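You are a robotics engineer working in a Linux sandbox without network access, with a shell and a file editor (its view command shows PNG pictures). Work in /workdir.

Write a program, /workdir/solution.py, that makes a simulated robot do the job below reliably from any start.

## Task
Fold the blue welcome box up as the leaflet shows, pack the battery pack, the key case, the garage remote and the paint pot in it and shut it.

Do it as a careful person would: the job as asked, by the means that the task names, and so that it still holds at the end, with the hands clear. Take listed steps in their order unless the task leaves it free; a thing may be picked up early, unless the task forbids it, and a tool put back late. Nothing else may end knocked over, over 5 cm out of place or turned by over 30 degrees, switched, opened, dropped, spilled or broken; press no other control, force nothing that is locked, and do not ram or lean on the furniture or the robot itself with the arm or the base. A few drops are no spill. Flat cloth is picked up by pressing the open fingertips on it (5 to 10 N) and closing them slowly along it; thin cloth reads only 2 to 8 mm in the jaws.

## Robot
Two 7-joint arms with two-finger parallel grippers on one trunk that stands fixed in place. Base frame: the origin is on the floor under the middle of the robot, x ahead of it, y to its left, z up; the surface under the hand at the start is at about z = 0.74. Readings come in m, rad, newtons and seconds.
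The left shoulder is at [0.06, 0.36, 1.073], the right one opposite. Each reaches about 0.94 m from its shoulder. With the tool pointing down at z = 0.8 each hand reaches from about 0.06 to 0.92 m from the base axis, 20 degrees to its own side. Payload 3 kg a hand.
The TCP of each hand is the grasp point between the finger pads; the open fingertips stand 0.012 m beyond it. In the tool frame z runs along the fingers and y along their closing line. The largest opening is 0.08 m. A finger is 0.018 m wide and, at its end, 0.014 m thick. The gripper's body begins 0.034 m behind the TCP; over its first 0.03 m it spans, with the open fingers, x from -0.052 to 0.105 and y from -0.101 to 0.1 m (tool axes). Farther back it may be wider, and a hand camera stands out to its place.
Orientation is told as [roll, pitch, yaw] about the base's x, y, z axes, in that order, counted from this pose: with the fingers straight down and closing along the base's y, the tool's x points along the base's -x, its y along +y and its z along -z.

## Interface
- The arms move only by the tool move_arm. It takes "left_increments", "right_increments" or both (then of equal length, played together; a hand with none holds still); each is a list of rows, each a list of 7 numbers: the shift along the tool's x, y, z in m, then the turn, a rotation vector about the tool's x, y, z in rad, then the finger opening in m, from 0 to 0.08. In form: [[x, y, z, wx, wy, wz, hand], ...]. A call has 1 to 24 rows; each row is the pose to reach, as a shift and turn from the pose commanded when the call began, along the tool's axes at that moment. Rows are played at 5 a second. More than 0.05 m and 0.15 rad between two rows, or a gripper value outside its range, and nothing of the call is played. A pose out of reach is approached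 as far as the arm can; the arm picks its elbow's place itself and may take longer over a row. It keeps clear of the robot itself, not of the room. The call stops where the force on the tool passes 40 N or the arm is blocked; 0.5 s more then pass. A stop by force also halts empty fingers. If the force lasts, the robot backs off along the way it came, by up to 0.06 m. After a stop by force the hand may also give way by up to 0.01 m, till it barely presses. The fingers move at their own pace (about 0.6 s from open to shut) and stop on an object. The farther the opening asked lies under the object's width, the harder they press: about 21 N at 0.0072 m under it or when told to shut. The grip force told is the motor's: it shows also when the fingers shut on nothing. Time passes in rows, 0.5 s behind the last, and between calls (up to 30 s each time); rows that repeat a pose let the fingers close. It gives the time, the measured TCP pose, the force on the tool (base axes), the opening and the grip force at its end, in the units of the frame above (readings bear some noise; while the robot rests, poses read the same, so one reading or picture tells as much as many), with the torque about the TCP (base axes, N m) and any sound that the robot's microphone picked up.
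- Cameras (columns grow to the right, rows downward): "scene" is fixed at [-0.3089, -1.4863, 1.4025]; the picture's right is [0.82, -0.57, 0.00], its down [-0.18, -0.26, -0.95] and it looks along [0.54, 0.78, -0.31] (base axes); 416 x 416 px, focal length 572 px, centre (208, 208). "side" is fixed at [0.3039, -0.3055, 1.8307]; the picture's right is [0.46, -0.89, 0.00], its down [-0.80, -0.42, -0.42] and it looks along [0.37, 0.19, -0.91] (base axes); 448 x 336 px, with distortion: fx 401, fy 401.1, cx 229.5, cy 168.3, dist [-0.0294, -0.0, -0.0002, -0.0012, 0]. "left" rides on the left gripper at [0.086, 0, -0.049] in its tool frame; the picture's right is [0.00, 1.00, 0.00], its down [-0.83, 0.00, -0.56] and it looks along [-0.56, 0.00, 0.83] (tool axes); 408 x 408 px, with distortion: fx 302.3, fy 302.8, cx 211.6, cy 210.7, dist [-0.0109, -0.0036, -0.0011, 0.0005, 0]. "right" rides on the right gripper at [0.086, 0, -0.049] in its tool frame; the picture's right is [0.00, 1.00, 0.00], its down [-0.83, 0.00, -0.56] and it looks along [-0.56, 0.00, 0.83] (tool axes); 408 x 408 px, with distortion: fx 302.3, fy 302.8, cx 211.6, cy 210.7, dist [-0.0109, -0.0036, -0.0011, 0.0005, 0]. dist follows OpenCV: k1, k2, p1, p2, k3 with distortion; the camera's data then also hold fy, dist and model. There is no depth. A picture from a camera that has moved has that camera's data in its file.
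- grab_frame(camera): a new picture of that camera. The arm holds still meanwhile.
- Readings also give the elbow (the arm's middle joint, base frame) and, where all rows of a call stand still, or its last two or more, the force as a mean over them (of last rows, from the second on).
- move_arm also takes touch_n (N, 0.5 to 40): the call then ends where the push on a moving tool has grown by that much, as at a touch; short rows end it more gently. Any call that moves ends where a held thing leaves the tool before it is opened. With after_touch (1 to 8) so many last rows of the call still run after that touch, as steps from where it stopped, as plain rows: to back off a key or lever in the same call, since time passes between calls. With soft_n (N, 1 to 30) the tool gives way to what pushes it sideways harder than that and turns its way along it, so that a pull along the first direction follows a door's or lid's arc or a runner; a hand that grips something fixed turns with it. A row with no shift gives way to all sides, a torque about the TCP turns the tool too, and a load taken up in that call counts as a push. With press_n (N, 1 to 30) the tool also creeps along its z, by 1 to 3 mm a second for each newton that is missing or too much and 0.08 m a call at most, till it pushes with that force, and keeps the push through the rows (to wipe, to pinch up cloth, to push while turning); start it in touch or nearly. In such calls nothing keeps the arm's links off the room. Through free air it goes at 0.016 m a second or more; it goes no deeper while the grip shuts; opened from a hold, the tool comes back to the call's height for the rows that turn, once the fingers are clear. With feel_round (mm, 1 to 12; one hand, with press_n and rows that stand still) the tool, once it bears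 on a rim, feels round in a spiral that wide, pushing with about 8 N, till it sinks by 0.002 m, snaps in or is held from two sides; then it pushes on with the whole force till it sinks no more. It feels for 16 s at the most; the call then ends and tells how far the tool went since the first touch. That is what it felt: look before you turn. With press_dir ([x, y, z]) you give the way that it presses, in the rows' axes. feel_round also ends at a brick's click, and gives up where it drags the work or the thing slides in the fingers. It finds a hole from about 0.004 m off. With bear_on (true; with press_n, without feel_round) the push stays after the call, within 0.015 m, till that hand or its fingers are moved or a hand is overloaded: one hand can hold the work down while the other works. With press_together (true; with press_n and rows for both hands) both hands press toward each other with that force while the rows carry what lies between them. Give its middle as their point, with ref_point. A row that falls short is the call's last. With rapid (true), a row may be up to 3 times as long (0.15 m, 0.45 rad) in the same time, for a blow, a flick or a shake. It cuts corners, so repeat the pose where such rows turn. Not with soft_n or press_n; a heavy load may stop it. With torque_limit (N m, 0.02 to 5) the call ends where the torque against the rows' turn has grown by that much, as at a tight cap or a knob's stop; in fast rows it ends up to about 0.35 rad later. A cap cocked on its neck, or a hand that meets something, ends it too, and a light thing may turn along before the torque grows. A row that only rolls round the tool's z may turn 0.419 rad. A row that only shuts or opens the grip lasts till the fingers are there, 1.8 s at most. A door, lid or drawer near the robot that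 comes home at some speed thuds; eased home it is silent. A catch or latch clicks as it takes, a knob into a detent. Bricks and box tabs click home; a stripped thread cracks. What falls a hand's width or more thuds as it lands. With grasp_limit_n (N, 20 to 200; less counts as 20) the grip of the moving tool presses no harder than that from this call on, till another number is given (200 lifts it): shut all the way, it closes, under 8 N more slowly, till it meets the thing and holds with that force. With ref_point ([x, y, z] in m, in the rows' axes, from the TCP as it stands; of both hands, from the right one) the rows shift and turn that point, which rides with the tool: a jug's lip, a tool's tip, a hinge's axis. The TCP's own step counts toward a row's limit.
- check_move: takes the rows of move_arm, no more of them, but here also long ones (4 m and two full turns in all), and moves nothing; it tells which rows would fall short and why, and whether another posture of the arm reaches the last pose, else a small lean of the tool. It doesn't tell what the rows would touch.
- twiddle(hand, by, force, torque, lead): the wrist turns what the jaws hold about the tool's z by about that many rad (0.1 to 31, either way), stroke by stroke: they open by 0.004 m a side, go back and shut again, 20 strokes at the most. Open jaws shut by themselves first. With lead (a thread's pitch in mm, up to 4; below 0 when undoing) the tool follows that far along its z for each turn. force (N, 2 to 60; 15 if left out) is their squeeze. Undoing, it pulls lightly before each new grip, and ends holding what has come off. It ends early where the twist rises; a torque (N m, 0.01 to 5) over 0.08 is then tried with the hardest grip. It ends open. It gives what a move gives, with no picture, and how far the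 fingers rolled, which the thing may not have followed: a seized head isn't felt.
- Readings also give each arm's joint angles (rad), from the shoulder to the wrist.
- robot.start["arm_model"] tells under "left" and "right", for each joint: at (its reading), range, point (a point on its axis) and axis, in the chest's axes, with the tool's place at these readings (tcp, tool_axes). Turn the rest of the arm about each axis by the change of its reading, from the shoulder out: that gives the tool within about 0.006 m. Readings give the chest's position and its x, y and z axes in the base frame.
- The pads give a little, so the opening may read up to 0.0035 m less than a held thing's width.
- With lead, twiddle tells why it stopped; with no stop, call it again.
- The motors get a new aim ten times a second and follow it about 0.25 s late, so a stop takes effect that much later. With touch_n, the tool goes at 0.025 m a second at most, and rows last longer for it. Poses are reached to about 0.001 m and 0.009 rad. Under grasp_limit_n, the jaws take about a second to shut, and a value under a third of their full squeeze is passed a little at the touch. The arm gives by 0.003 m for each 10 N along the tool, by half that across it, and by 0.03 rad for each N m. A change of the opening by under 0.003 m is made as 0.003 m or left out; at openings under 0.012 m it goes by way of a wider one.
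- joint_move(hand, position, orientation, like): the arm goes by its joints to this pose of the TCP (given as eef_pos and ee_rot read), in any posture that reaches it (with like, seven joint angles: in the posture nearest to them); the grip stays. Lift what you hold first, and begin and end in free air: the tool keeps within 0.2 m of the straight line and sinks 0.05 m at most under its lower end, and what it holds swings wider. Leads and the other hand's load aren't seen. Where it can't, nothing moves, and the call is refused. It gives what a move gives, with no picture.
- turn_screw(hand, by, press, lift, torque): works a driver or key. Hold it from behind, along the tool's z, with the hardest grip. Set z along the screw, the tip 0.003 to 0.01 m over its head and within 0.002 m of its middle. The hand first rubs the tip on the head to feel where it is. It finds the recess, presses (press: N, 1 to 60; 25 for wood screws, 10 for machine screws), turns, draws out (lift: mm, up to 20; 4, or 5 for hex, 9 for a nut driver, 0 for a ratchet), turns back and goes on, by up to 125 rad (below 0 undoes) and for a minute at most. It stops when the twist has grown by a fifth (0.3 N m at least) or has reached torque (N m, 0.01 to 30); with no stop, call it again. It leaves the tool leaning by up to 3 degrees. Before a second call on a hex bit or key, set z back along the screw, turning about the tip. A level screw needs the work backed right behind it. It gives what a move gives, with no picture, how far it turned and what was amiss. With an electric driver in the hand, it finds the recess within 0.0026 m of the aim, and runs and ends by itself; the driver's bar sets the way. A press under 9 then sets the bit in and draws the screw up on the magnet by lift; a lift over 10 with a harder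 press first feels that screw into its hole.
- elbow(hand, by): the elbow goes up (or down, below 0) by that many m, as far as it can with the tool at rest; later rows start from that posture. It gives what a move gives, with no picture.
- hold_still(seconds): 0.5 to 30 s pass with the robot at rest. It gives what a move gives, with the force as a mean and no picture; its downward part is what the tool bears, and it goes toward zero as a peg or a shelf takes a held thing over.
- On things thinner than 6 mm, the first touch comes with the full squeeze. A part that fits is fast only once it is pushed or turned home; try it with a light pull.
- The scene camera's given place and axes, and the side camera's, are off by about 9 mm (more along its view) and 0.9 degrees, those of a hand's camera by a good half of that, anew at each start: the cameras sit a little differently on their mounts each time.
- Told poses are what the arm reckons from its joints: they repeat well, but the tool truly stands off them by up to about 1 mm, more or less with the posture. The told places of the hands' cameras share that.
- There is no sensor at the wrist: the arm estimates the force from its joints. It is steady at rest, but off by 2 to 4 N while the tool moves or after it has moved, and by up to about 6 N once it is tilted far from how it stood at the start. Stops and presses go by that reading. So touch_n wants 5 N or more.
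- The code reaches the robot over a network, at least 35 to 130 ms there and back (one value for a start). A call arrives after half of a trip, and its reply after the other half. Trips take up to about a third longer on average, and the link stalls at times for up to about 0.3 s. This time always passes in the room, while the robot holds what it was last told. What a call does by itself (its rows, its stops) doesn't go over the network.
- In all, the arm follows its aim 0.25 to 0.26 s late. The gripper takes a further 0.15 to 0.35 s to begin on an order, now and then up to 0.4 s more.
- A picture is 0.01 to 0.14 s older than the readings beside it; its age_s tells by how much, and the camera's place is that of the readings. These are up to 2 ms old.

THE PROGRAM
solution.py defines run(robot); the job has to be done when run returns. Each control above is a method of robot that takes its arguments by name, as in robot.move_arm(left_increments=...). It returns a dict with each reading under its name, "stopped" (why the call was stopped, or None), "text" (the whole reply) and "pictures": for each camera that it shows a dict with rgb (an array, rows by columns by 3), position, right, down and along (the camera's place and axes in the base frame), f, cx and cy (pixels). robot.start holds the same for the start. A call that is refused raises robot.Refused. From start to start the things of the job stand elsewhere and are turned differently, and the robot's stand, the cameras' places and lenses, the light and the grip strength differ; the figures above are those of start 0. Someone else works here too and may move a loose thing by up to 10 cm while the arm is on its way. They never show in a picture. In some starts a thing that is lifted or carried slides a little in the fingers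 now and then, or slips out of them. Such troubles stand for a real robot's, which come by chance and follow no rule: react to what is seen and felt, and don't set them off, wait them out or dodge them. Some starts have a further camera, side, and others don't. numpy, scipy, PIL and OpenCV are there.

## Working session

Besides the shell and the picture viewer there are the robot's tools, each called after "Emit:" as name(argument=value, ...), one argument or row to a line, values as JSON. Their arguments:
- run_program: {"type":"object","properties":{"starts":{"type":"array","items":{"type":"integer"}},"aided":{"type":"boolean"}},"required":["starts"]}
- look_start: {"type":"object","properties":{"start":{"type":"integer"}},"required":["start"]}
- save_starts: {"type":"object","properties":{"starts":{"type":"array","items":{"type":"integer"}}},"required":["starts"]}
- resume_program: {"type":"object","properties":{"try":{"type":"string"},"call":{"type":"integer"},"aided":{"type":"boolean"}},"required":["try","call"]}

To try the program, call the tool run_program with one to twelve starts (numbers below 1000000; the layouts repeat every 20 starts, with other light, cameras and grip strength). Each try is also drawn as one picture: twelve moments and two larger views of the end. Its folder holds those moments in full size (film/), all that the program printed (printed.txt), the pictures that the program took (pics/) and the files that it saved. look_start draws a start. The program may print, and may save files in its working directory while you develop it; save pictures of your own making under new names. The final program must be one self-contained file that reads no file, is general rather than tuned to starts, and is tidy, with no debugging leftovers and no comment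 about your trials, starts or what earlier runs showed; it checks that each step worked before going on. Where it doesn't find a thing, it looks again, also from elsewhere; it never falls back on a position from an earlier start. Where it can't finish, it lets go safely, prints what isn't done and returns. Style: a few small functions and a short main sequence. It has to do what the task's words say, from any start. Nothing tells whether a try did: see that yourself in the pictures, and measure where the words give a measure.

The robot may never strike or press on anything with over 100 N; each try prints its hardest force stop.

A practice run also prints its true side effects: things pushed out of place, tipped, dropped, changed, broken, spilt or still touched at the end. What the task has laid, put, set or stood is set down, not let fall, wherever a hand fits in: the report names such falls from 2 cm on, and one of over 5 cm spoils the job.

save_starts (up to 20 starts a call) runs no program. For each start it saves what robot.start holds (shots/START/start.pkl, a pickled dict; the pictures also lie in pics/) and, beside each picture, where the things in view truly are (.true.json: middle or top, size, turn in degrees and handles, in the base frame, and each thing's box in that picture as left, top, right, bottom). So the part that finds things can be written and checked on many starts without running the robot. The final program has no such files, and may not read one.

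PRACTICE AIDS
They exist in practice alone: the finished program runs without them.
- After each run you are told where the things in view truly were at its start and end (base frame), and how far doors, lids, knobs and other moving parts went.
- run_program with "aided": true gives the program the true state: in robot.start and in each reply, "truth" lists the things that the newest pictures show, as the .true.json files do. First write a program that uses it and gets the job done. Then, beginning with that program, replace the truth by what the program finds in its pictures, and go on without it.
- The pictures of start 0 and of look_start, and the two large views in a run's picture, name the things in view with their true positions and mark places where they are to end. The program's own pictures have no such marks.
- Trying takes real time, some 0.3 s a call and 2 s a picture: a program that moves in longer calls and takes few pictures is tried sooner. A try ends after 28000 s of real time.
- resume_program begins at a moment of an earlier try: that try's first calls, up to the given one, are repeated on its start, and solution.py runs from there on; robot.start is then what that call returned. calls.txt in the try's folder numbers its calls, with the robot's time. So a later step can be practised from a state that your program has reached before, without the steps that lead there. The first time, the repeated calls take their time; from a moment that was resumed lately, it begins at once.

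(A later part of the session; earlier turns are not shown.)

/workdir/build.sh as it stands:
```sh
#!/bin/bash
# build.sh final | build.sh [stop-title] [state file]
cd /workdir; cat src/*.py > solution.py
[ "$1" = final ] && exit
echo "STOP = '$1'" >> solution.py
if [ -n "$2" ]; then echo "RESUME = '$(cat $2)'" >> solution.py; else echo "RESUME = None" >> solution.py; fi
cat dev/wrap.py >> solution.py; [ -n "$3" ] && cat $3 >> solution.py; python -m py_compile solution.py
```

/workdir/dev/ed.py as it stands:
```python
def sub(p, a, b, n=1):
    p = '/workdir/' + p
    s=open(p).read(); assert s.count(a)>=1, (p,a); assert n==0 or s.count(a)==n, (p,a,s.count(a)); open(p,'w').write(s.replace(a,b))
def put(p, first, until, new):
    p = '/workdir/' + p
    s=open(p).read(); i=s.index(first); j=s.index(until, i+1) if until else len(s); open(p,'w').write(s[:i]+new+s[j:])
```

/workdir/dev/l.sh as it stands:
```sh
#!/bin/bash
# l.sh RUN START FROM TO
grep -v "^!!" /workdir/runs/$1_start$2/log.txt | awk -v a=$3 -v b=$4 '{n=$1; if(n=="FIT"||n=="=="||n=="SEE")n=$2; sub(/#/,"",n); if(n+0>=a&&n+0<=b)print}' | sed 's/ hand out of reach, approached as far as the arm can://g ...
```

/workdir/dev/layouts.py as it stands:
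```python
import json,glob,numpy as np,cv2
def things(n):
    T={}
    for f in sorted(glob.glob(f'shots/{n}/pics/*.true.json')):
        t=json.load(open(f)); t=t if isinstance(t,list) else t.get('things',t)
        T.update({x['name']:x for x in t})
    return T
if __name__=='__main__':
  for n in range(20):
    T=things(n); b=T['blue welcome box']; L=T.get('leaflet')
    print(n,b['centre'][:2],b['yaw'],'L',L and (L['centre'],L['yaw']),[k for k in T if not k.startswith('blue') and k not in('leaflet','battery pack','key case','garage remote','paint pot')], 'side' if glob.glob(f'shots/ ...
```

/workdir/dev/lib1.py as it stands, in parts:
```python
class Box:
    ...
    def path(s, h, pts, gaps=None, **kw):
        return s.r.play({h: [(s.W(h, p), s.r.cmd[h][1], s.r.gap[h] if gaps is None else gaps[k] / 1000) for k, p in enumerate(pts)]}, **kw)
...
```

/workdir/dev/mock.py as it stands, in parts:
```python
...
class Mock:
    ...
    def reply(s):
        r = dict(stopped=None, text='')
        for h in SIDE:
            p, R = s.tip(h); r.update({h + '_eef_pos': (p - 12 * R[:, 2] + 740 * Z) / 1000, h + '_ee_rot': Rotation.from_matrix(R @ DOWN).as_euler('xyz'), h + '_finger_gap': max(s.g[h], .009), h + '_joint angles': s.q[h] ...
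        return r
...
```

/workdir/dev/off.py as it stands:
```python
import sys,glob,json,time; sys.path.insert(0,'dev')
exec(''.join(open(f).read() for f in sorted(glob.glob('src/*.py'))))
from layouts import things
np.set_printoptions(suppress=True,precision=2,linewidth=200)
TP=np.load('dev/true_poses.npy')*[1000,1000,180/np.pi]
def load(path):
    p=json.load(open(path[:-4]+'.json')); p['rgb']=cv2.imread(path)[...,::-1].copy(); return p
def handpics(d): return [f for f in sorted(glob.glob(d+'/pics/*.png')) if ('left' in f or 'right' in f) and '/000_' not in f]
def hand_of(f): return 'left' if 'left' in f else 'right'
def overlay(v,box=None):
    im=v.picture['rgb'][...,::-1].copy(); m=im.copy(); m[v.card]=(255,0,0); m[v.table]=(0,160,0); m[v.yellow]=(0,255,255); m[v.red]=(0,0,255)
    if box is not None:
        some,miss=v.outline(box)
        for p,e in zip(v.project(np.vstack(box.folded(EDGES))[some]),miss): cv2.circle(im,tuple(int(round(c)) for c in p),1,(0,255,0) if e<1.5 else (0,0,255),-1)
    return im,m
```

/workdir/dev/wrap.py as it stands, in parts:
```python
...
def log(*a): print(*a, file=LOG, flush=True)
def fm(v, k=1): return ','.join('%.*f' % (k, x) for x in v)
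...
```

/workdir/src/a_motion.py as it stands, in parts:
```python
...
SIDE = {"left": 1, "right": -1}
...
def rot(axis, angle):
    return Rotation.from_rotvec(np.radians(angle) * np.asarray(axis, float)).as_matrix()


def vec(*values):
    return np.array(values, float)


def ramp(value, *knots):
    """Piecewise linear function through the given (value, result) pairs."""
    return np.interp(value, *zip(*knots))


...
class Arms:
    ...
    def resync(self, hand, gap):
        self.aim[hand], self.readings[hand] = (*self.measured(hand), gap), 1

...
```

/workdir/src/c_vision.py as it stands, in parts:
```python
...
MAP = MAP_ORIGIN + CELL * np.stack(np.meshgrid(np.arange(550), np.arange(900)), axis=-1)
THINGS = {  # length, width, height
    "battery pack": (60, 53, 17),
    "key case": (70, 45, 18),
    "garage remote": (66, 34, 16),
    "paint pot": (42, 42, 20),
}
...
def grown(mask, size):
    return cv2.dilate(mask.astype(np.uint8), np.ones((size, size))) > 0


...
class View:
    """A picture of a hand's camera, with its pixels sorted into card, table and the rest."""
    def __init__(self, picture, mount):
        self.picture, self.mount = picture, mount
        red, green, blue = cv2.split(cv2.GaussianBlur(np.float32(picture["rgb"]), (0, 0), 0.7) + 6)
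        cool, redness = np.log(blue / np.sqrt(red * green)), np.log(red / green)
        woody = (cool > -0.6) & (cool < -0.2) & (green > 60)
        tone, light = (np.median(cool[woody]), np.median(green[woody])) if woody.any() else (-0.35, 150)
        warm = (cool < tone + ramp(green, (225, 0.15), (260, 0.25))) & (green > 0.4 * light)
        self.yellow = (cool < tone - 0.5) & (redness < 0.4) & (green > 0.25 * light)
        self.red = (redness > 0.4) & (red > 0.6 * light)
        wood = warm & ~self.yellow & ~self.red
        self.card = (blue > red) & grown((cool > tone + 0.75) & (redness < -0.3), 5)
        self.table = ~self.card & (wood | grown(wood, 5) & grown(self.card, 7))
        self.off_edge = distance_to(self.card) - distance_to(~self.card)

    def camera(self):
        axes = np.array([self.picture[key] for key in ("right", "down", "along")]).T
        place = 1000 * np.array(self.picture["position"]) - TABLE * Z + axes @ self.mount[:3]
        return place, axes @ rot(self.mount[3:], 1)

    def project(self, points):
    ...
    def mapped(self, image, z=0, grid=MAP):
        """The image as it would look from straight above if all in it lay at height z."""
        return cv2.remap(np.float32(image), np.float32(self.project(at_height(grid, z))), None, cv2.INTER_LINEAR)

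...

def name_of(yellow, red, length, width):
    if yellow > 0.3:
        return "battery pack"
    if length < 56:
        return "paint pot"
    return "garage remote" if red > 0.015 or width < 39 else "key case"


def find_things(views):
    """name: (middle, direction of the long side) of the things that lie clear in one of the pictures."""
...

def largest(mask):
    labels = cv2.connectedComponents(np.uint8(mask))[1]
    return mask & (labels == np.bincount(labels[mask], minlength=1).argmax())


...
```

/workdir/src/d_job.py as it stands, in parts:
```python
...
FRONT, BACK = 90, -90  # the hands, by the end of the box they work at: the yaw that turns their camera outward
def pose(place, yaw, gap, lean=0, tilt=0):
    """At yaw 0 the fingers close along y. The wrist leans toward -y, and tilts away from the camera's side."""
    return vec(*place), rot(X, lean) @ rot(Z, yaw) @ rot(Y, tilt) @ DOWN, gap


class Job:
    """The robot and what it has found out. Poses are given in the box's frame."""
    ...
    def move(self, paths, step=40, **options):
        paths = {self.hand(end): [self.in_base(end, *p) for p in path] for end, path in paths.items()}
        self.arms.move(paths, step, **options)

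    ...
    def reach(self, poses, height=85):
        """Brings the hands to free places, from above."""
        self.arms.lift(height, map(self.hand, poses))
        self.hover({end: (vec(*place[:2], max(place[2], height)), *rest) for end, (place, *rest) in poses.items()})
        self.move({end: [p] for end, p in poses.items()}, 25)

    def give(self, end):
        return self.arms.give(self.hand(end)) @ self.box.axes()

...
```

```bash
cd /workdir && cat > tmp/lp.py <<'E'
import numpy as np
from scipy.optimize import minimize
C=np.array([(x,y) for x in(-91,91) for y in(-96,96)],float)
G=np.stack(np.meshgrid(np.arange(-300,300,3.),np.arange(-80,600,3.)),-1).reshape(-1,2)
def cap(xh,yh,N,s,along=0,Fx=9.4,Fz=2.7):
    d=np.array([47,0]) if not along else np.array([0,47]); F=np.array([(xh,yh)-d,(xh,yh)+d]); n=N*np.array([1-s,s])
    tot=np.r_[N-Fz, n@F+Fz*np.array([129,93])+(Fx*42,0)]
    A=np.c_[np.ones(4),C/100]; t=tot/(1,100,100)
    u=minimize(lambda u:.5*(np.maximum(A@u,0)**2).sum()-t@u,[5,0,0]).x; p=np.maximum(A@u,0)
    D=.55*np.linalg.norm(G[:,None]-F,axis=2)@n+.35*np.linalg.norm(G[:,None]-C,axis=2)@p+35
    return (D/(G[:,1]+93)).min()
for yh in(25,12,0):
  for xh in(22,0,-20,-35): print(yh,xh,*['%.1f'%cap(xh,yh,22,s) for s in(.2,.35,.5,.65,.8)],' N28 %.1f'%cap(xh,yh,28,.65))
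E
python tmp/lp.py
```

```text
25 22 9.5 9.7 9.3 8.4 2.2  N28 11.3
25 0 9.5 10.0 9.9 9.3 8.2  N28 12.3
25 -20 9.2 9.9 10.1 9.8 8.9  N28 12.7
25 -35 8.9 9.7 10.1 9.9 9.2  N28 12.8
12 22 10.6 10.8 10.4 9.6 2.6  N28 12.8
12 0 10.6 11.1 11.0 10.4 9.5  N28 13.7
12 -20 10.4 11.0 11.2 10.9 10.1  N28 14.1
12 -35 10.0 10.8 11.1 11.0 10.4  N28 14.2
0 22 11.7 11.8 11.4 10.7 8.1  N28 14.1
0 0 11.7 12.1 12.0 11.5 10.6  N28 15.0
0 -20 11.5 12.0 12.2 11.9 11.3  N28 15.4
0 -35 11.2 11.8 12.1 12.0 11.5  N28 15.5
```

```bash
cd /workdir && cat > tmp/k.py <<'E'
import glob,re,numpy as np
D=[]
for f in glob.glob('runs/05[023]_*/log.txt'):
    side=-1 if 'start30' in f else 1; P=None
    for l in open(f):
        if l.startswith(' FIT'): P=np.array(eval(l.split()[3]))
        m=re.match(r'  #\d+ (bear|press|seat_front) ([LR])\[(\S+) d(\S+) F(\S+) ',l)
        if m and P is not None and 'stopped' not in l:
            p,d,F=[np.array(eval(m.group(i))) for i in(3,4,5)]
            if d[2]<5: continue
            w=P[0]+1j*P[1]+(p[0]+1j*side*p[1])*np.exp(1j*np.radians(P[2])); r=abs(w-(60+(360j if m.group(2)=='L' else -360j)))
            D.append((r,F[2]/d[2]))
D=np.array(D)
for a in range(320,760,30):
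    s=D[(D[:,0]>=a)&(D[:,0]<a+30)]
    if len(s): print(a,len(s),'r %.0f k %.2f (%.2f..%.2f) model %.2f'%(s[:,0].mean(),s[:,1].mean(),s[:,1].min(),s[:,1].max(),2.5*(530/s[:,0].mean())**1.5))
E
python tmp/k.py; dev/l.sh 053 30 333 337;  dev/l.sh 053 30 360 364; grep -h -A3 "slide .*g40" runs/053_start2[127]/log.txt | grep bear | cut -c1-100
```

```text
320 3 r 334 k 3.42 (3.29..3.64) model 4.99
350 5 r 373 k 2.99 (2.70..3.24) model 4.24
380 7 r 399 k 3.03 (2.75..3.27) model 3.83
410 22 r 427 k 2.78 (2.39..3.15) model 3.46
440 26 r 456 k 2.83 (2.42..3.21) model 3.13
470 62 r 486 k 2.58 (2.07..3.21) model 2.85
500 41 r 515 k 2.50 (2.20..2.98) model 2.61
530 33 r 545 k 2.47 (2.03..2.86) model 2.40
560 14 r 572 k 2.42 (2.16..2.69) model 2.23
590 5 r 606 k 2.27 (2.02..2.40) model 2.05
620 3 r 632 k 2.24 (2.06..2.40) model 1.92
650 2 r 663 k 1.95 (1.84..2.05) model 1.79
 FIT #333 True 409.1,197.5,8.9  121/123 200/203 fw=88(90) wt=86(80) iw=94(99) lf=1(0) rs=88(89) rfe=89(90) rbe=87 rlw=9(8) ls=88 lfe=87(90) lbe=86 llw=8(7)
  #336 bear L[1,-92,51 d0.0,0.0,0.0 F-1,-1,5 g80] iw=90 wt=89 stopped in row 4 (left hand): the force on the tool passed its limit at 48 N 
  #337 let_go L[1,-92,51 d-0.0,0.1,-0.1 F-3,-2,8 g80]
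 FIT #360 True 408.4,197.9,8.8  128/131 198/202 fw=88(89) wt=85(88) iw=94(92) lf=1(0) rs=89(89) rfe=90(90) rbe=80 rlw=10(8) ls=89 lfe=85(90) lbe=84 llw=9(7)
  #363 bear L[2,-93,51 d0.0,0.0,0.0 F2,-2,5 g80] iw=90 wt=90 stopped in row 4 (left hand): the force on the tool passed its limit at 51 N 
  #364 let_go L[2,-93,51 d-0.0,0.2,-0.0 F-1,-2,7 g80]
  #95 bear L[-33,138,-2 d0.1,-0.5,5.6 F-5,2,18 g80]
  #293 bear R[0,-89,42 d0.4,0.3,9.4 F-9,1,29 g80] iw=92 wt=87
  #361 bear R[-0,-89,42 d0.3,1.3,9.3 F-7,-2,23 g80] lfe=91 rfe=91
  #362 bear R[-0,-89,41 d0.4,1.4,10.5 F-8,-3,26 g80]
  #113 bear L[33,137,-2 d-0.1,-0.2,5.9 F-5,2,15 g80]
  #317 bear R[0,-91,42 d0.2,0.1,9.4 F-8,-1,25 g80] iw=93 wt=86
  #385 bear R[0,-91,42 d0.4,1.0,9.2 F-6,-2,24 g80] lfe=91 rfe=91 @501.5,-58.5,-0.3
  #386 bear R[0,-91,41 d0.5,1.0,10.1 F-6,-2,26 g80] iw=92 wt=87
  #94 bear L[33,137,-2 d-0.0,-0.1,5.8 F-2,2,16 g80]
  #290 bear R[0,-91,42 d-0.2,0.6,9.3 F-7,2,29 g80] iw=92 wt=87
  #360 bear R[0,-91,42 d0.6,0.9,9.2 F-5,-3,23 g80] lfe=91 rfe=91
  #361 bear R[0,-91,41 d0.7,0.9,10.3 F-6,-3,26 g80]
```

```bash
cd /workdir && python - <<'E'
s=open('tmp/k.py').read()
s=s.replace("D.append((r,F[2]/d[2]))","u=(w-(60+(360j if m.group(2)=='L' else -360j)))/r; f=(F[0]+1j*side*F[1])*np.exp(1j*np.radians(P[2]))/u; D.append((r,F[2]/d[2],f.real/F[2],f.imag/F[2]))")
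s=s.replace("model %.2f'%(","rad %.2f tan %.2f'%(").replace("2.5*(530/s[:,0].mean())**1.5","s[:,2].mean(),s[:,3].mean()")
exec(s)
E
grep "^!!" runs/053_start29/log.txt | sed -n 2p | awk '{print $(NF-1),$NF}'; grep "^!!" runs/053_start30/log.txt | awk '{print $2,$(NF-1),$NF}'; sed -n '289,290p' runs/053_start29/calls.txt | cut -c1-400
```

```text
320 3 r 334 k 3.42 (3.29..3.64) rad -0.13 tan 0.03
350 5 r 373 k 2.99 (2.70..3.24) rad -0.24 tan 0.05
380 7 r 399 k 3.03 (2.75..3.27) rad -0.23 tan 0.00
410 22 r 427 k 2.78 (2.39..3.15) rad -0.24 tan 0.04
440 26 r 456 k 2.83 (2.42..3.21) rad -0.27 tan -0.01
470 62 r 486 k 2.58 (2.07..3.21) rad -0.28 tan 0.02
500 41 r 515 k 2.50 (2.20..2.98) rad -0.28 tan -0.02
530 33 r 545 k 2.47 (2.03..2.86) rad -0.35 tan 0.02
560 14 r 572 k 2.42 (2.16..2.69) rad -0.39 tan -0.02
590 5 r 606 k 2.27 (2.02..2.40) rad -0.38 tan 0.00
620 3 r 632 k 2.24 (2.06..2.40) rad -0.36 tan -0.03
650 2 r 663 k 1.95 (1.84..2.05) rad -0.52 tan -0.07
-0.35,-0.02,0.85,2.52,0.03,0.63,-1.25 -0.31,0.13,0.44,2.87,-0.35,0.16,-0.95
#161 0.23,0.28,0.44,2.68,-0.52,0.24,-0.24 0.13,0.63,0.45,2.27,-0.49,0.28,-0.75
#182 0.14,0.29,0.50,2.67,-0.58,0.25,-0.27 0.20,0.62,0.39,2.26,-0.39,0.27,-0.79
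#203 0.01,0.30,0.58,2.65,-0.60,0.29,-0.34 0.20,0.62,0.39,2.24,-0.39,0.27,-0.74
#336 -0.35,0.13,0.46,2.87,-0.34,0.16,-0.97 -0.24,-0.02,0.75,2.52,0.02,0.64,-1.24
#363 -0.56,0.15,0.63,2.86,-0.51,0.18,-0.85 -0.10,-0.01,0.60,2.52,0.01,0.63,-1.23
#390 -0.61,0.16,0.67,2.86,-0.55,0.18,-0.82 0.08,-0.02,0.42,2.52,0.01,0.63,-1.23
#419 -0.69,0.17,0.73,2.85,-0.62,0.20,-0.77 0.24,-0.02,0.26,2.53,0.01,0.63,-1.23
289 425.5 s move_arm
290 426.6 s move_arm
```

```bash
cd /workdir && cat > tmp/x.py <<'E'
def _run(robot):
    job = Job(robot); a = job.arms
    for h in SIDE: a.resync(h, 80)
    job.box.place = vec(408.9, -196.3, -9.1)
    job.reach({FRONT: pose((0, -91, 56), FRONT, 80)})
    for depth, step, k in ((5, 1, 0), (7, 1, 0), (8, 1, 0), (8, 1, .25), (8, 2, .25), (5, 3.5, 0), (8, 3.5, .25), (8, 3.5, .5)):
        try:
            job.move({FRONT: [pose((-k * depth, -91, 50 - depth), FRONT, 80)]}, step); out = []
            for _ in range(2):
                out.append('%.1f/%s' % (job.give(FRONT)[2], fm(a.reply['right_force'], 0))); a.reply = robot.hold_still(seconds=0.5)
            print(depth, step, k, *out)
        except Failure as e: print(depth, step, k, str(e)[:16], str(e)[70:77])
        job.move({FRONT: [pose((0, -91, 55), FRONT, 80)]}, 4)
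E
./build.sh '' runs/053_start29/state273.txt tmp/x.py
```

```text
(no output)
```

Emit:
resume_program(
  try="053_start29",
  call=286,
  aided=true,
)

```text
start 29: the program ran to its end; ended at 457 s after 24 calls; force stops 5, the hardest at 45 N; side effects: none; picture: runs/054_start29/film.png
truly, at the start (base frame, m): blue welcome box middle [0.466, 0.065, 0.741], turned -25.0 degrees; battery pack middle [0.426, 0.471, 0.748], turned -173.0 degrees; blue welcome box inside top [0.466, 0.067, 0.743], turned -25.0 degrees; key case middle [0.642, -0.305, 0.749], turned 54.0 degrees; garage remote middle [0.715, -0.151, 0.748], turned 21.0 degrees; paint pot middle [0.521, 0.499, 0.75], turned -73.0 degrees; blue welcome box left lid wing middle [0.469, 0.327, 0.741], turned to 0.0 degrees (shut 90.0, open 0.0); blue welcome box lid middle [0.564, 0.28, 0.741], turned to 0.0 degrees (shut 90.0, open 0.0); blue welcome box lid flap middle [0.61, 0.381, 0.741], turned to 0.0 degrees (shut 90.0, open 0.0); blue welcome box right front ear middle [0.52, -0.094, 0.741], turned to -0.0 degrees (shut 90.0, open 0.0); blue welcome box front wall middle [0.415, -0.045, 0.741], turned to -0.0 degrees (shut 90.0, open 0.0); blue welcome box wall top middle [0.404, -0.07, 0.741], turned to -0.0 degrees (shut 90.0, open 0.0); blue welcome box inner wall middle [0.393, -0.094, 0.741], turned to 0.0 degrees (shut 90.0, open 0.0); blue welcome box right side middle [0.571, 0.017, 0.741], turned to 0.0 degrees (shut 90.0, open 0.0); blue welcome box left back ear middle [0.41, 0.222, 0.741], turned to 0.0 degrees (shut 90.0, open 0.0); blue welcome box back wall middle [0.516, 0.175, 0.741], turned to -0.0 degrees (shut 90.0, open 0.0)
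truly, at the end (base frame, m): blue welcome box middle [0.411, -0.198, 0.742], turned -9.0 degrees; battery pack middle [0.407, 0.519, 0.748], turned -90.0 degrees; blue welcome box inside top [0.411, -0.196, 0.743], turned -9.0 degrees; key case middle [0.642, -0.305, 0.749], turned 54.0 degrees; garage remote middle [0.715, -0.151, 0.748], turned 21.0 degrees; paint pot middle [0.521, 0.499, 0.75], turned -73.0 degrees; blue welcome box wall top middle [0.396, -0.29, 0.79], turned to 89.7 degrees (shut 90.0, open 0.0); blue welcome box inner wall middle [0.397, -0.286, 0.766], turned to 89.4 degrees (shut 90.0, open 0.0); blue welcome box front wall middle [0.396, -0.293, 0.766], turned to 89.4 degrees (shut 90.0, open 0.0); blue welcome box left front ear middle [0.335, -0.28, 0.766], turned to 89.6 degrees (shut 90.0, open 0.0); blue welcome box right front ear middle [0.458, -0.299, 0.766], turned to 89.6 degrees (shut 90.0, open 0.0); blue welcome box left side middle [0.32, -0.184, 0.766], turned to 89.1 degrees (shut 90.0, open 0.0); blue welcome box right side middle [0.501, -0.212, 0.766], turned to 89.1 degrees (shut 90.0, open 0.0); blue welcome box lid flap middle [0.464, 0.146, 0.742], turned to 0.1 degrees (shut 90.0, open 0.0); blue welcome box left back ear middle [0.361, -0.095, 0.766], turned to 89.2 degrees (shut 90.0, open 0.0); blue welcome box right back ear middle [0.489, -0.114, 0.766], turned to 88.0 degrees (shut 90.0, open 0.0)
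truly, parts that move: blue welcome box left lid wing turns from 90 (shut) to 0 (open) degrees: 0 at the start, 0 to 37.1 on the way, 8.2 at the end; blue welcome box lid turns from 90 (shut) to 0 (open) degrees: 0 at the start, -0.3 to 1.3 on the way, -0 at the end; blue welcome box lid flap turns from 90 (shut) to 0 (open) degrees: 0 at the start, 0 to 0.1 on the way, 0.1 at the end; blue welcome box right front ear turns from 90 (shut) to 0 (open) degrees: -0 at the start, -0 to 169.1 on the way, 89.6 at the end; blue welcome box front wall turns from 90 (shut) to 0 (open) degrees: -0 at the start, -0.2 to 90.7 on the way, 89.4 at the end; blue welcome box wall top turns from 90 (shut) to 0 (open) degrees: -0 at the start, -0 to 92.6 on the way, 89.7 at the end; blue welcome box inner wall turns from 90 (shut) to 0 (open) degrees: 0 at the start, -1.6 to 111 on the way, 89.4 at the end; blue welcome box right side turns from 90 (shut) to 0 (open) degrees: 0 at the start, 0 to 91.9 on the way, 89.1 at the end
5 1 0 6.3/-6,1,29 6.3/-6,1,28
7 1 0 8.2/-8,1,36 8.2/-8,1,36
8 1 0 stopped in row 1  at 42 
8 1 0.25 stopped in row 1  at 41 
8 2 0.25 stopped in row 7 at 45 N
5 3.5 0 6.0/-7,1,32 6.0/-7,1,32
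8 3.5 0.25 stopped in row 4 at 45 N
8 3.5 0.5 stopped in row 4 at 45 N
```

```bash
cd /workdir && dev/l.sh 053 22 412 427 | cut -c1-150; echo ...; dev/l.sh 053 22 440 450 | cut -c1-150; echo ...; dev/l.sh 053 22 464 492 | cut -c1-150;  echo ...; dev/l.sh 053 22 505 518 | cut -c1-150; echo; dev/l.sh 053 27 362 374 | cut -c1-100
```

```text
== #412 t597 pack the key case off 0.0,0.3,0.0 0.4,0.3,0.0 | before: gap 191#411 wall 488#404 j6 0.06,0.55
  #418 approach R[94,-457,32 d0.6,-0.1,0.5 F1,-0,-1 g80]
 SEE #419 key case 0.06 err -1.1,0.8,0.4
  #420 carry R[94,-457,6 d0.2,0.3,0.3 F-1,-0,-0 g80]
  #421 carry R[94,-457,6 d0.1,0.3,0.2 F-1,-0,-0 g44]
  #422 carry R[94,-456,75 d0.0,0.0,0.0 F1,-1,-0 g27] stopped in row 3 (right hand): the held thing left the tool; the commanded pose is now the measur
  #423 let_go L[-51,367,200 d0.0,0.0,0.0 F1,-1,-1 g80]
...
  #442 approach R[104,-454,32 d0.3,0.2,-0.6 F0,0,-1 g80]
 SEE #443 key case 0.06 err -1.5,1.6,0.9
  #444 carry R[104,-454,6 d-0.0,0.6,-0.2 F0,-0,-0 g80]
  #445 carry R[104,-454,6 d-0.0,0.6,-0.3 F1,-0,-1 g44]
  #446 carry R[103,-454,75 d0.0,0.0,0.0 F0,-1,-1 g14] stopped in row 3 (right hand): the held thing left the tool; the commanded pose is now the measu
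  #447 let_go L[-45,368,199 d-0.1,0.2,0.1 F-1,-1,1 g80]
...
  #465 approach R[104,-454,32 d-0.2,-0.2,-0.3 F0,-1,-1 g80]
 SEE #466 key case 0.06 err -1.4,0.3,-0.2
  #467 carry R[104,-454,6 d-0.4,-0.3,-0.3 F1,-0,-1 g80]
  #468 carry R[104,-454,6 d-0.4,-0.4,-0.1 F1,-0,-2 g44]
  #469 carry R[104,-454,75 d-0.7,0.3,-0.3 F0,-0,-1 g44]
  #471 carry R[40,-36,21 d-1.0,-0.2,-0.5 F-0,1,-2 g44]
  #472 carry R[40,-36,9 d-0.6,-0.1,0.2 F-0,0,-1 g44]
  #473 carry R[40,-36,9 d-0.6,-0.2,-0.2 F-1,2,-0 g53] @494.5,-59.6,-0.3
== #476 t677 pack the garage remote off 0.0,0.3,0.0 0.4,0.3,0.0 | before: gap 242#449 wall 477#424 j6 0.62,0.37
  #482 approach R[-17,-380,32 d0.1,-0.3,-0.3 F-0,1,-1 g80]
 SEE #483 garage remote 0.00 err -0.2,1.1,0.0
  #484 carry R[-17,-380,6 d0.1,0.1,-0.3 F0,0,-1 g80]
  #485 carry R[-17,-380,6 d0.1,0.1,-0.3 F0,0,-1 g33]
  #486 carry R[-17,-380,75 d-0.3,0.2,-0.3 F1,0,-3 g33]
  #487 hover R[10,-184,76 d0.0,0.0,0.0 F1,-0,-0 g0] stopped in row 6 (right hand): the held thing left the tool; the commanded pose is now the measure
  #488 let_go L[-46,368,200 d0.1,0.1,-0.1 F-1,1,1 g80]
...
  #507 approach R[-0,-244,32 d-0.4,-0.0,-0.1 F1,-0,-1 g80]
 SEE #508 garage remote 0.00 err -1.3,0.4,0.0
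  #509 carry R[-0,-244,6 d-0.3,0.1,-0.1 F-0,1,-0 g80]
  #510 carry R[-0,-244,6 d0.0,0.4,-0.1 F1,-1,-1 g33]
  #511 carry R[-0,-244,75 d-0.4,0.8,-0.4 F2,-0,-1 g33]
  #513 carry R[40,-36,21 d0.1,1.0,5.1 F-3,-2,9 g33]
  #514 carry R[42,-34,24 d0.0,0.0,0.0 F-1,1,3 g33] stopped in row 4 (right hand): the force on the tool passed its limit at 40 N 
  #515 let_go L[-45,368,200 d-0.1,-0.0,0.0 F1,-2,1 g80]
  #516 let_go R[42,-34,25 d0.0,0.0,0.0 F1,0,3 g33] stopped in row 2 (right hand): the force on the tool changed by as much as was asked; the commanded
  #517 let_go R[42,-34,25 d-1.0,-1.0,-0.3 F0,0,-1 g46]

  #362 seat_front R[0,-91,56 d-0.3,0.6,-0.2 F-1,1,-0 g80] lfe=90 rfe=90
== #362 t552 pack the battery pack off 0.0,0.3,-0.3 0.1,-0.0,0.2 | before: gap 308#351 wall 453#353 
  #369 approach L[-16,459,32 d0.1,-0.4,1.0 F0,-0,1 g80]
 SEE #370 battery pack 0.75 err 0.1,66.3,1.0
```

```bash
cd /workdir && ls runs/053_start22/pics | grep png | awk -F_ '$1>486&&$1<503' | tr '\n' ' '; ls runs/053_start27/pics | grep png | awk -F_ '$1>362&&$1<412' | tr '\n' ' '; grep SEE runs/053_start27/log.txt; python - <<'E'
exec(open('dev/off.py').read())
F=[f for f in handpics('runs/053_start22') if 489<int(f.split('/')[-1][:3])<499][:2]+[f for f in handpics('runs/053_start27') if 362<int(f.split('/')[-1][:3])<377]
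ims=[]
for f in F:
    v=View(load(f),np.zeros(6)); print(f,{k:(a.round(),round(b)) for k,(a,b) in find_things([v]).items()}); ims.append(np.vstack(overlay(v)))
cv2.imwrite('tmp/v.png',cv2.resize(np.hstack(ims),None,fx=.75,fy=.75,interpolation=cv2.INTER_AREA))
E
```

```text
490_right.png 493_right.png 500_left.png 501_right.png 372_right.png 373_left.png 388_right.png 389_left.png 402_right.png 403_left.png  SEE #24 battery pack 0.27 err -1.5,2.3,2.6
 SEE #31 battery pack 0.27 err -1.6,1.8,1.9
 SEE #47 paint pot 0.06 err 1.4,-1.7,13.0
 SEE #370 battery pack 0.75 err 0.1,66.3,1.0
runs/053_start22/pics/490_right.png {'garage remote': (array([ 474., -428.]), 90), 'key case': (array([ 593., -504.]), 118)}
runs/053_start22/pics/493_right.png {'key case': (array([ 593., -501.]), 118)}
runs/053_start27/pics/372_right.png {'key case': (array([ 444., -390.]), 44)}
runs/053_start27/pics/373_left.png {}
```

View /workdir/tmp/v.png

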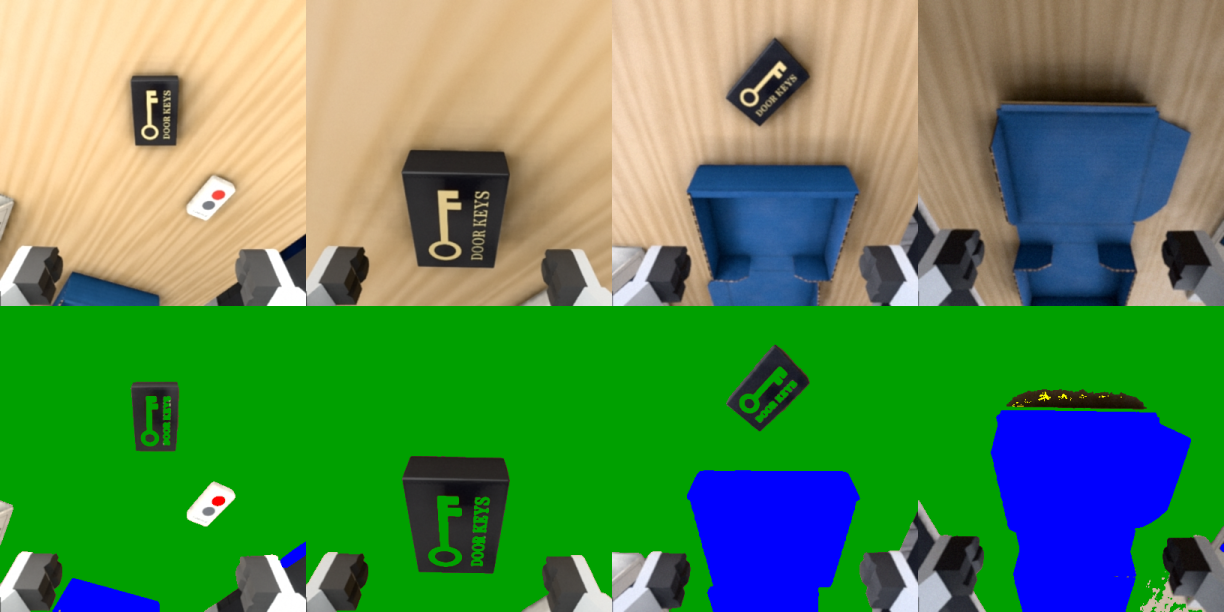

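```bash
cd /workdir && cat >> dev/off.py <<'E'
def pics(d, a=0, b=9999):
    d = 'runs/' + d; calls = [int(l.split()[0]) for l in open(d + '/calls.txt') if 'grab_frame' in l]; F = handpics(d)
    F.sort(key=lambda f: int(f.split('/')[-1].split('_')[0]))
    return {c: f for c, f in zip(calls[::-1], F[::-1]) if a <= c <= b}
def show(F, scale=.6):
    ims = []
    for f in F:
        v = View(load(f), np.zeros(6)); print(f[5:], {k: (a.round(), round(b)) for k, (a, b) in find_things([v]).items()}); ims.append(np.vstack(overlay(v)))
    cv2.imwrite('tmp/v.png', cv2.resize(np.hstack(ims), None, fx=scale, fy=scale, interpolation=cv2.INTER_AREA))
E
python - <<'E'
exec(open('dev/off.py').read())
show([*pics('053_start22',490,497).values()][:3]+[*pics('053_start27',374,374).values(),*pics('053_start27',409,409).values()],.7)
E
```

```text
053_start22/pics/546_right.png {'garage remote': (array([ 502., -307.]), 89)}
053_start22/pics/545_left.png {'paint pot': (array([544., 406.]), 45), 'garage remote': (array([541., -97.]), 90)}
053_start22/pics/543_right.png {'battery pack': (array([465., -20.]), 90), 'garage remote': (array([ 543., -101.]), 90)}
053_start27/pics/420_left.png {}
053_start27/pics/457_left.png {}
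```

View /workdir/tmp/v.png

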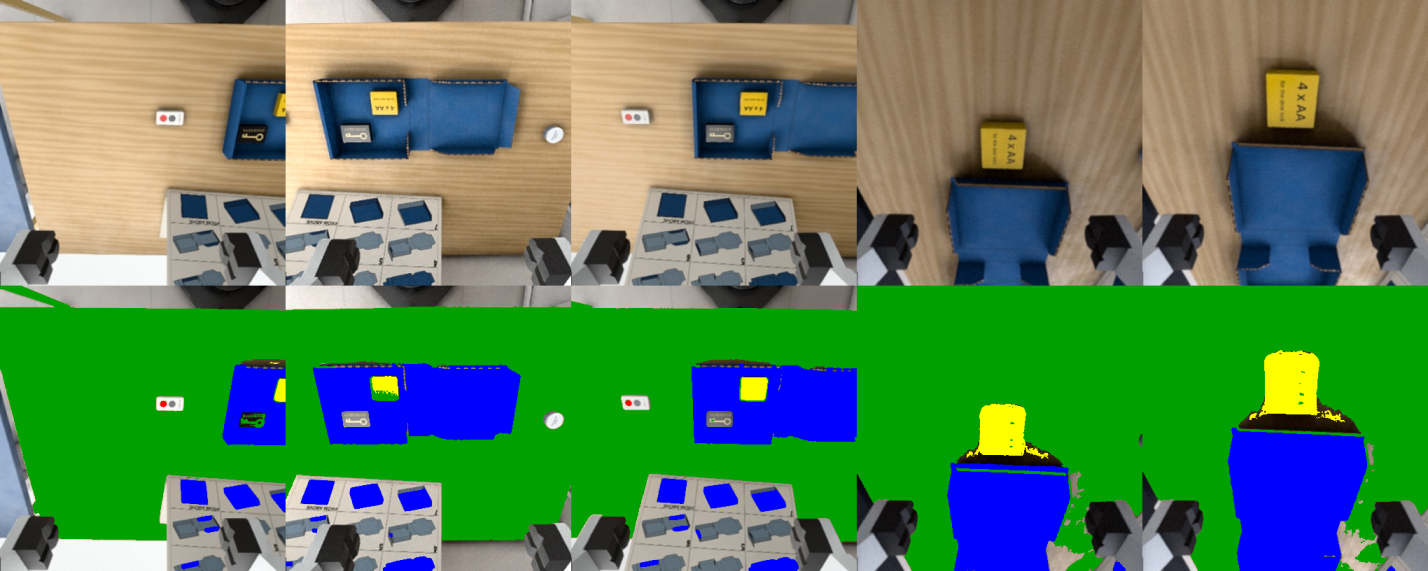

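```bash
cd /workdir
cat > dev/things_eval.py <<'E'
exec(open('dev/off.py').read())
import pickle, zlib, base64, re, os
from multiprocessing import Pool
cv2.setNumThreads(1)
RUNS=[d[5:] for d in sorted(glob.glob('runs/0[5-9]*')) if os.path.exists(d+'/log.txt') and open(d+'/log.txt').readline().startswith('== #0') and glob.glob(d+'/state*')]
def mounts(r): return pickle.loads(zlib.decompress(base64.b64decode(open(sorted(glob.glob(f'runs/{r}/state*'))[0]).read())))['job']['mounts']
M={r:mounts(r) for r in RUNS}
def det(a):
    r,c,f=a; return find_things([View(load(f),M[r][hand_of(f)])])
def inview(r,f,name,m):
    v=View.__new__(View); v.picture=json.load(open(f[:-4]+'.json')); v.mount=M[r][hand_of(f)]
    p=v.project(vec(*m,10)+(THINGS[name][0]/2+8)*vec((1,0,0),(0,1,0),(-1,0,0),(0,-1,0),(.7,.7,0),(.7,-.7,0),(-.7,.7,0),(-.7,-.7,0)))
    return (p>4).all() and (p<404).all() and not ((p[:,1]>295)&(np.abs(p[:,0]-208)>85)).any(), p.mean(0), np.ptp(p[:,0])
def evaluate(runs=RUNS):
    A=[(r,c,f) for r in runs for c,f in sorted(pics(r).items())]
    with Pool(4) as p: D=p.map(det,A,8)
    groups={}
    for r in runs:
        cuts=[int(m) for m in re.findall(r'#(\d+) (?:carry|approach|swing_lid|crease_back)',open(f'runs/{r}/log.txt').read())]
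        for a,d in zip(A,D):
            if a[0]==r: groups.setdefault((r,np.searchsorted(cuts,a[1])),[]).append((a,d))
    tiles=[]; stat={n:[0,0,0,[]] for n in THINGS}
    for key,G in groups.items():
        for n in THINGS:
            P=np.array([d[n][0] for a,d in G if n in d])
            if len(P)<2: continue
            near=np.linalg.norm(P[:,None]-P,axis=2)<15; m=np.median(P[near[near.sum(1).argmax()]],axis=0)
            for (r,c,f),d in G:
                ok,px,size=inview(r,f,n,m); bad=None
                if n in d:
                    e=np.linalg.norm(d[n][0]-m)
                    if e<15: stat[n][0]+=1; stat[n][3].append(e)
                    else: stat[n][2]+=1; bad='F'; _,px,size=inview(r,f,n,d[n][0])
                elif ok: stat[n][1]+=1; bad='m'
                if bad: tiles.append((r,c,f,n,bad,px,size))
    for n,s in stat.items(): print(n,'hit %d miss %d false %d'%tuple(s[:3]),'err',np.percentile(s[3],[50,90,99]))
    return tiles
def sheet(tiles,n=24):
    seen={}; 
    for t in tiles: seen.setdefault((t[0][4:],t[3],t[4],*(t[5]//60)),t)
    T=list(seen.values()); print(len(T),'distinct'); T=[T[int(i)] for i in np.linspace(0,len(T)-1,min(n,len(T)))]; out=[]
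    for r,c,f,name,bad,px,size in T:
        k=int(max(size*1.3,50)); im=np.vstack([cv2.resize(cv2.getRectSubPix(i,(k,k),tuple(map(float,px))),(96,96)) for i in overlay(View(load(f),np.zeros(6)))])
        cv2.putText(im,f'{bad}{name.split()[1][:3]} {r[1:3]}/{r[9:]}',(1,106),0,.36,(255,255,255)); cv2.putText(im,str(c),(1,188),0,.36,(255,255,255)); out.append(im)
    out+=[out[0]*0]*(-len(out)%12); cv2.imwrite('tmp/v.png',np.vstack([np.hstack(out[i:i+12]) for i in range(0,len(out),12)]))
if __name__=='__main__': sheet(evaluate(),36)
E
time python dev/things_eval.py
```

```text
battery pack hit 149 miss 25 false 0 err [0.67 2.39 4.86]
key case hit 114 miss 4 false 7 err [0.55 1.65 2.29]
garage remote hit 146 miss 6 false 3 err [0.72 1.65 7.43]
paint pot hit 96 miss 0 false 1 err [0.86 1.7  2.92]
20 distinct
real	1m4.221s
user	1m38.082s
sys	0m26.255s
```

View /workdir/tmp/v.png

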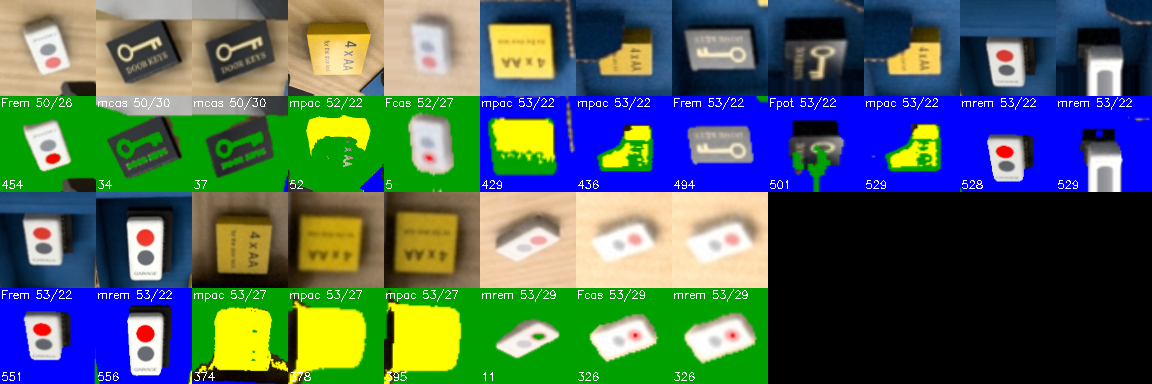

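```bash
cd /workdir && python - <<'E'
exec(open('dev/off.py').read())
def col(f,x,ys):
    im=load(f)['rgb']; r,g,b=cv2.split(cv2.GaussianBlur(np.float32(im),(0,0),.7)+6); cool=np.log(b/np.sqrt(r*g)); red=np.log(r/g)
    w=(cool>-.6)&(cool<-.2)&(g>60); print(f[5:], 'wood',np.array([np.median(a[w]) for a in(cool,red,g)]))
    for a in(cool,red,g/np.median(g[w])): print('  ',a[ys,x])
f=pics('053_start27',409,409)[409]; col(f,150,np.arange(160,210,4)); col(f,215,np.arange(80,112,3)); col(f,310,np.arange(350,400,8))
col('runs/053_start22/pics/493_right.png',160,np.arange(188,236,4))
f=pics('053_start27',372,372)[372]; print(f)
col('runs/053_start27/pics/372_right.png',195,np.arange(60,90,3))
E
```

```text
053_start27/pics/457_left.png wood [ -0.32   0.16 137.59]
   [-0.4  -0.43 -0.44 -0.48 -0.47 -0.52 -0.54 -0.68 -0.66 -0.65 -0.87 -0.5   0.09]
   [0.19 0.2  0.22 0.22 0.22 0.22 0.24 0.26 0.29 0.28 0.3  0.27 0.  ]
   [0.67 0.61 0.61 0.54 0.53 0.49 0.43 0.36 0.3  0.24 0.17 0.31 0.45]
053_start27/pics/457_left.png wood [ -0.32   0.16 137.59]
   [-0.41 -0.45 -0.53 -0.65 -0.7  -0.98 -1.75 -1.8  -2.33 -1.79 -2.16]
   [0.19 0.2  0.21 0.24 0.28 0.3  0.34 0.26 0.23 0.19 0.2 ]
   [0.77 0.7  0.59 0.5  0.43 0.35 0.28 0.53 0.69 1.14 1.25]
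053_start27/pics/457_left.png wood [ -0.32   0.16 137.59]
   [-0.18 -0.17 -0.16 -0.15 -0.16 -0.2  -0.13]
   [0.11 0.11 0.1  0.1  0.1  0.12 0.09]
   [1.24 1.27 1.32 1.37 1.39 1.28 1.46]
053_start22/pics/493_right.png wood [ -0.36   0.16 186.11]
   [-0.47 -0.47 -0.49 -0.39 -0.09 -0.1  -0.08 -0.09 -0.08 -0.08 -0.02  0.02]
   [0.19 0.2  0.2  0.19 0.09 0.09 0.09 0.09 0.08 0.08 0.03 0.  ]
   [0.78 0.72 0.64 0.35 0.22 0.22 0.24 0.24 0.24 0.24 0.32 0.32]Traceback (most recent call last):
  File "<stdin>", line 8, in <module>
KeyError: 372
```

```bash
cd /workdir && cp -r src tmp/src053 && cat > tmp/e.py <<'E'
exec(open('dev/ed.py').read())
put('src/c_vision.py', "        cool, redness = np.log", "        self.off_edge", '''        cool, redness = np.log(blue / np.sqrt(red * green)), np.log(red / green)
        woody = (cool > -0.6) & (cool < -0.2) & (green > 60)
        tone, tint, light = np.median([cool[woody], redness[woody], green[woody]], axis=1) if woody.any() else WOOD
        self.shade, self.redness = np.log(green / light), redness - tint
        hue = cool - tone - 0.3 * np.minimum(self.shade, 0)  # wood looks warmer in shadow
        self.yellow = hue + 2 * self.redness < -0.2
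        self.white = (hue > 0.27) & (self.shade > 0)
        self.wood = (hue < ramp(green, (225, 0.15), (260, 0.25)) - 0.1 * np.minimum(self.shade, 0)) & ~self.yellow
        self.card = (blue > red) & grown((cool > tone + 0.75) & (redness < -0.3), 5)
        self.table = ~self.card & (self.wood | grown(self.wood, 5) & grown(self.card, 7))
''')
sub('src/c_vision.py', "THINGS = {", "WOOD = -0.35, 0.17, 150  # how cool, red and bright the table usually looks\nTHINGS = {")
put('src/c_vision.py', "def name_of", "def largest", '''def blobs(image):
    """The patches of a thing's size in a map of 1 mm cells, each with the rectangle round it."""
    solid = np.uint8(grown(~grown(~grown(image > 0.5, 5), 11), 7))
    for contour in cv2.findContours(solid, cv2.RETR_LIST, cv2.CHAIN_APPROX_SIMPLE)[0]:
        area, (middle, sides, turn) = -cv2.contourArea(contour, oriented=True), cv2.minAreaRect(contour)
        if max(900, 0.68 * np.prod(sides)) < area < 6000:
            yield cv2.fillPoly(np.zeros_like(solid), [contour], 1) > 0, middle, np.array(sides), turn


def name_of(yellow, white, redness, length):
    if yellow.mean() > 0.4:
        return "battery pack"
    if white.mean() > 0.1 and np.percentile(redness, 98) > 0.1:
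        return "garage remote"
    return "paint pot" if white.mean() > 0.2 and length < 56 else "key case"


def sightings(view):
    """Things stand out from table and card as a whole; where they touch something, by their own colour."""
    eye, rest = view.camera()[0], ~view.wood & ~view.card
    grid = eye[:2] + np.stack(np.meshgrid(*2 * [np.arange(-550, 550)]), axis=-1)
    layers = view.yellow, view.white & rest, view.redness, rest, rest & ~view.yellow & (view.shade < -0.6)
    yellow, white, redness, rest, dark = np.moveaxis(view.mapped(np.dstack(layers), 11, grid), -1, 0)
    for image, doubt in ((rest, 0), (yellow, 0), (white, 6), (dark, 6)):
        for blob, middle, sides, turn in blobs(image):
            slant = (grid[0, 0] + middle - eye[:2]) / eye[2]
            sides = sides - 15 * np.abs(slant @ rot(Z, turn)[:2, :2])
            name = name_of(yellow[blob], white[blob], redness[blob], sides.max())
            misfit = np.abs(np.sort(sides)[::-1] - THINGS[name][:2]).max()
            if misfit < 12:
                yield doubt + misfit + 10 * np.linalg.norm(slant), name, grid[0, 0] + middle, turn + 90 * sides.argmax()


def find_things(views):
    """name: (middle, direction of the long side), from the surest sighting of each thing."""
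    things = {}
    for _, name, middle, turn in sorted((seen for view in views for seen in sightings(view)), key=lambda seen: seen[0]):
        if all(np.linalg.norm(middle - other) > 25 for other, _ in things.values()):
            things.setdefault(name, (middle, turn))
    return things


''')
E
python tmp/e.py; time python dev/things_eval.py
```

```text
battery pack hit 193 miss 1 false 27 err [1.06 3.63 5.6 ]
key case hit 132 miss 5 false 14 err [ 0.63  1.56 10.89]
garage remote hit 154 miss 2 false 8 err [0.98 2.13 9.36]
paint pot hit 102 miss 0 false 12 err [0.63 1.52 4.46]
32 distinctTraceback (most recent call last):
  File "/workdir/dev/things_eval.py", line 46, in <module>
    if __name__=='__main__': sheet(evaluate(),36)
                             ~~~~~^^^^^^^^^^^^^^^
  File "/workdir/dev/things_eval.py", line 43, in sheet
    k=int(max(size*1.3,50)); im=np.vstack([cv2.resize(cv2.getRectSubPix(i,(k,k),tuple(map(float,px))),(96,96)) for i in overlay(View(load(f),np.zeros(6)))])
                                                                                                                        ~~~~~~~^^^^^^^^^^^^^^^^^^^^^^^^^^^
  File "<string>", line 11, in overlay
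AttributeError: 'View' object has no attribute 'red'

real	1m3.892s
user	1m42.026s
sys	0m21.858s
```

View /workdir/tmp/v.png

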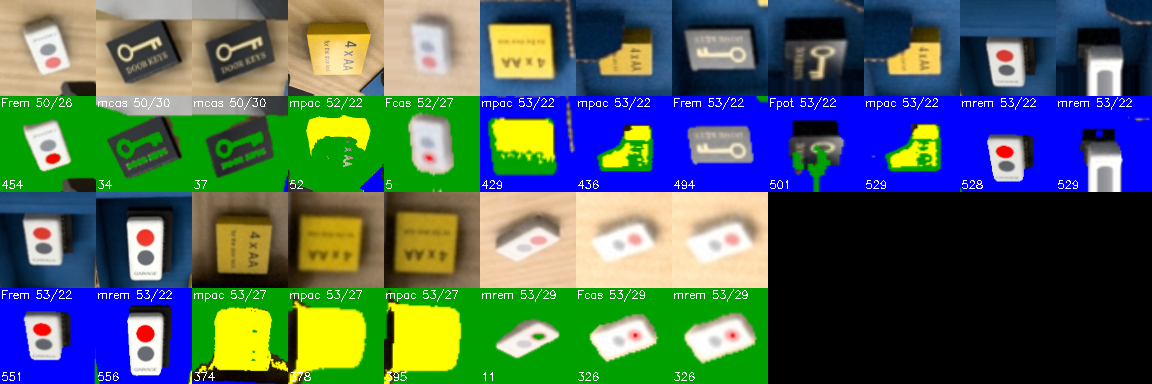

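```bash
cd /workdir && sed -i 's/; m\[v.red\]=(0,0,255)//' dev/off.py && OMP_NUM_THREADS=1 python dev/things_eval.py | tail -1
```

```text
32 distinct
```

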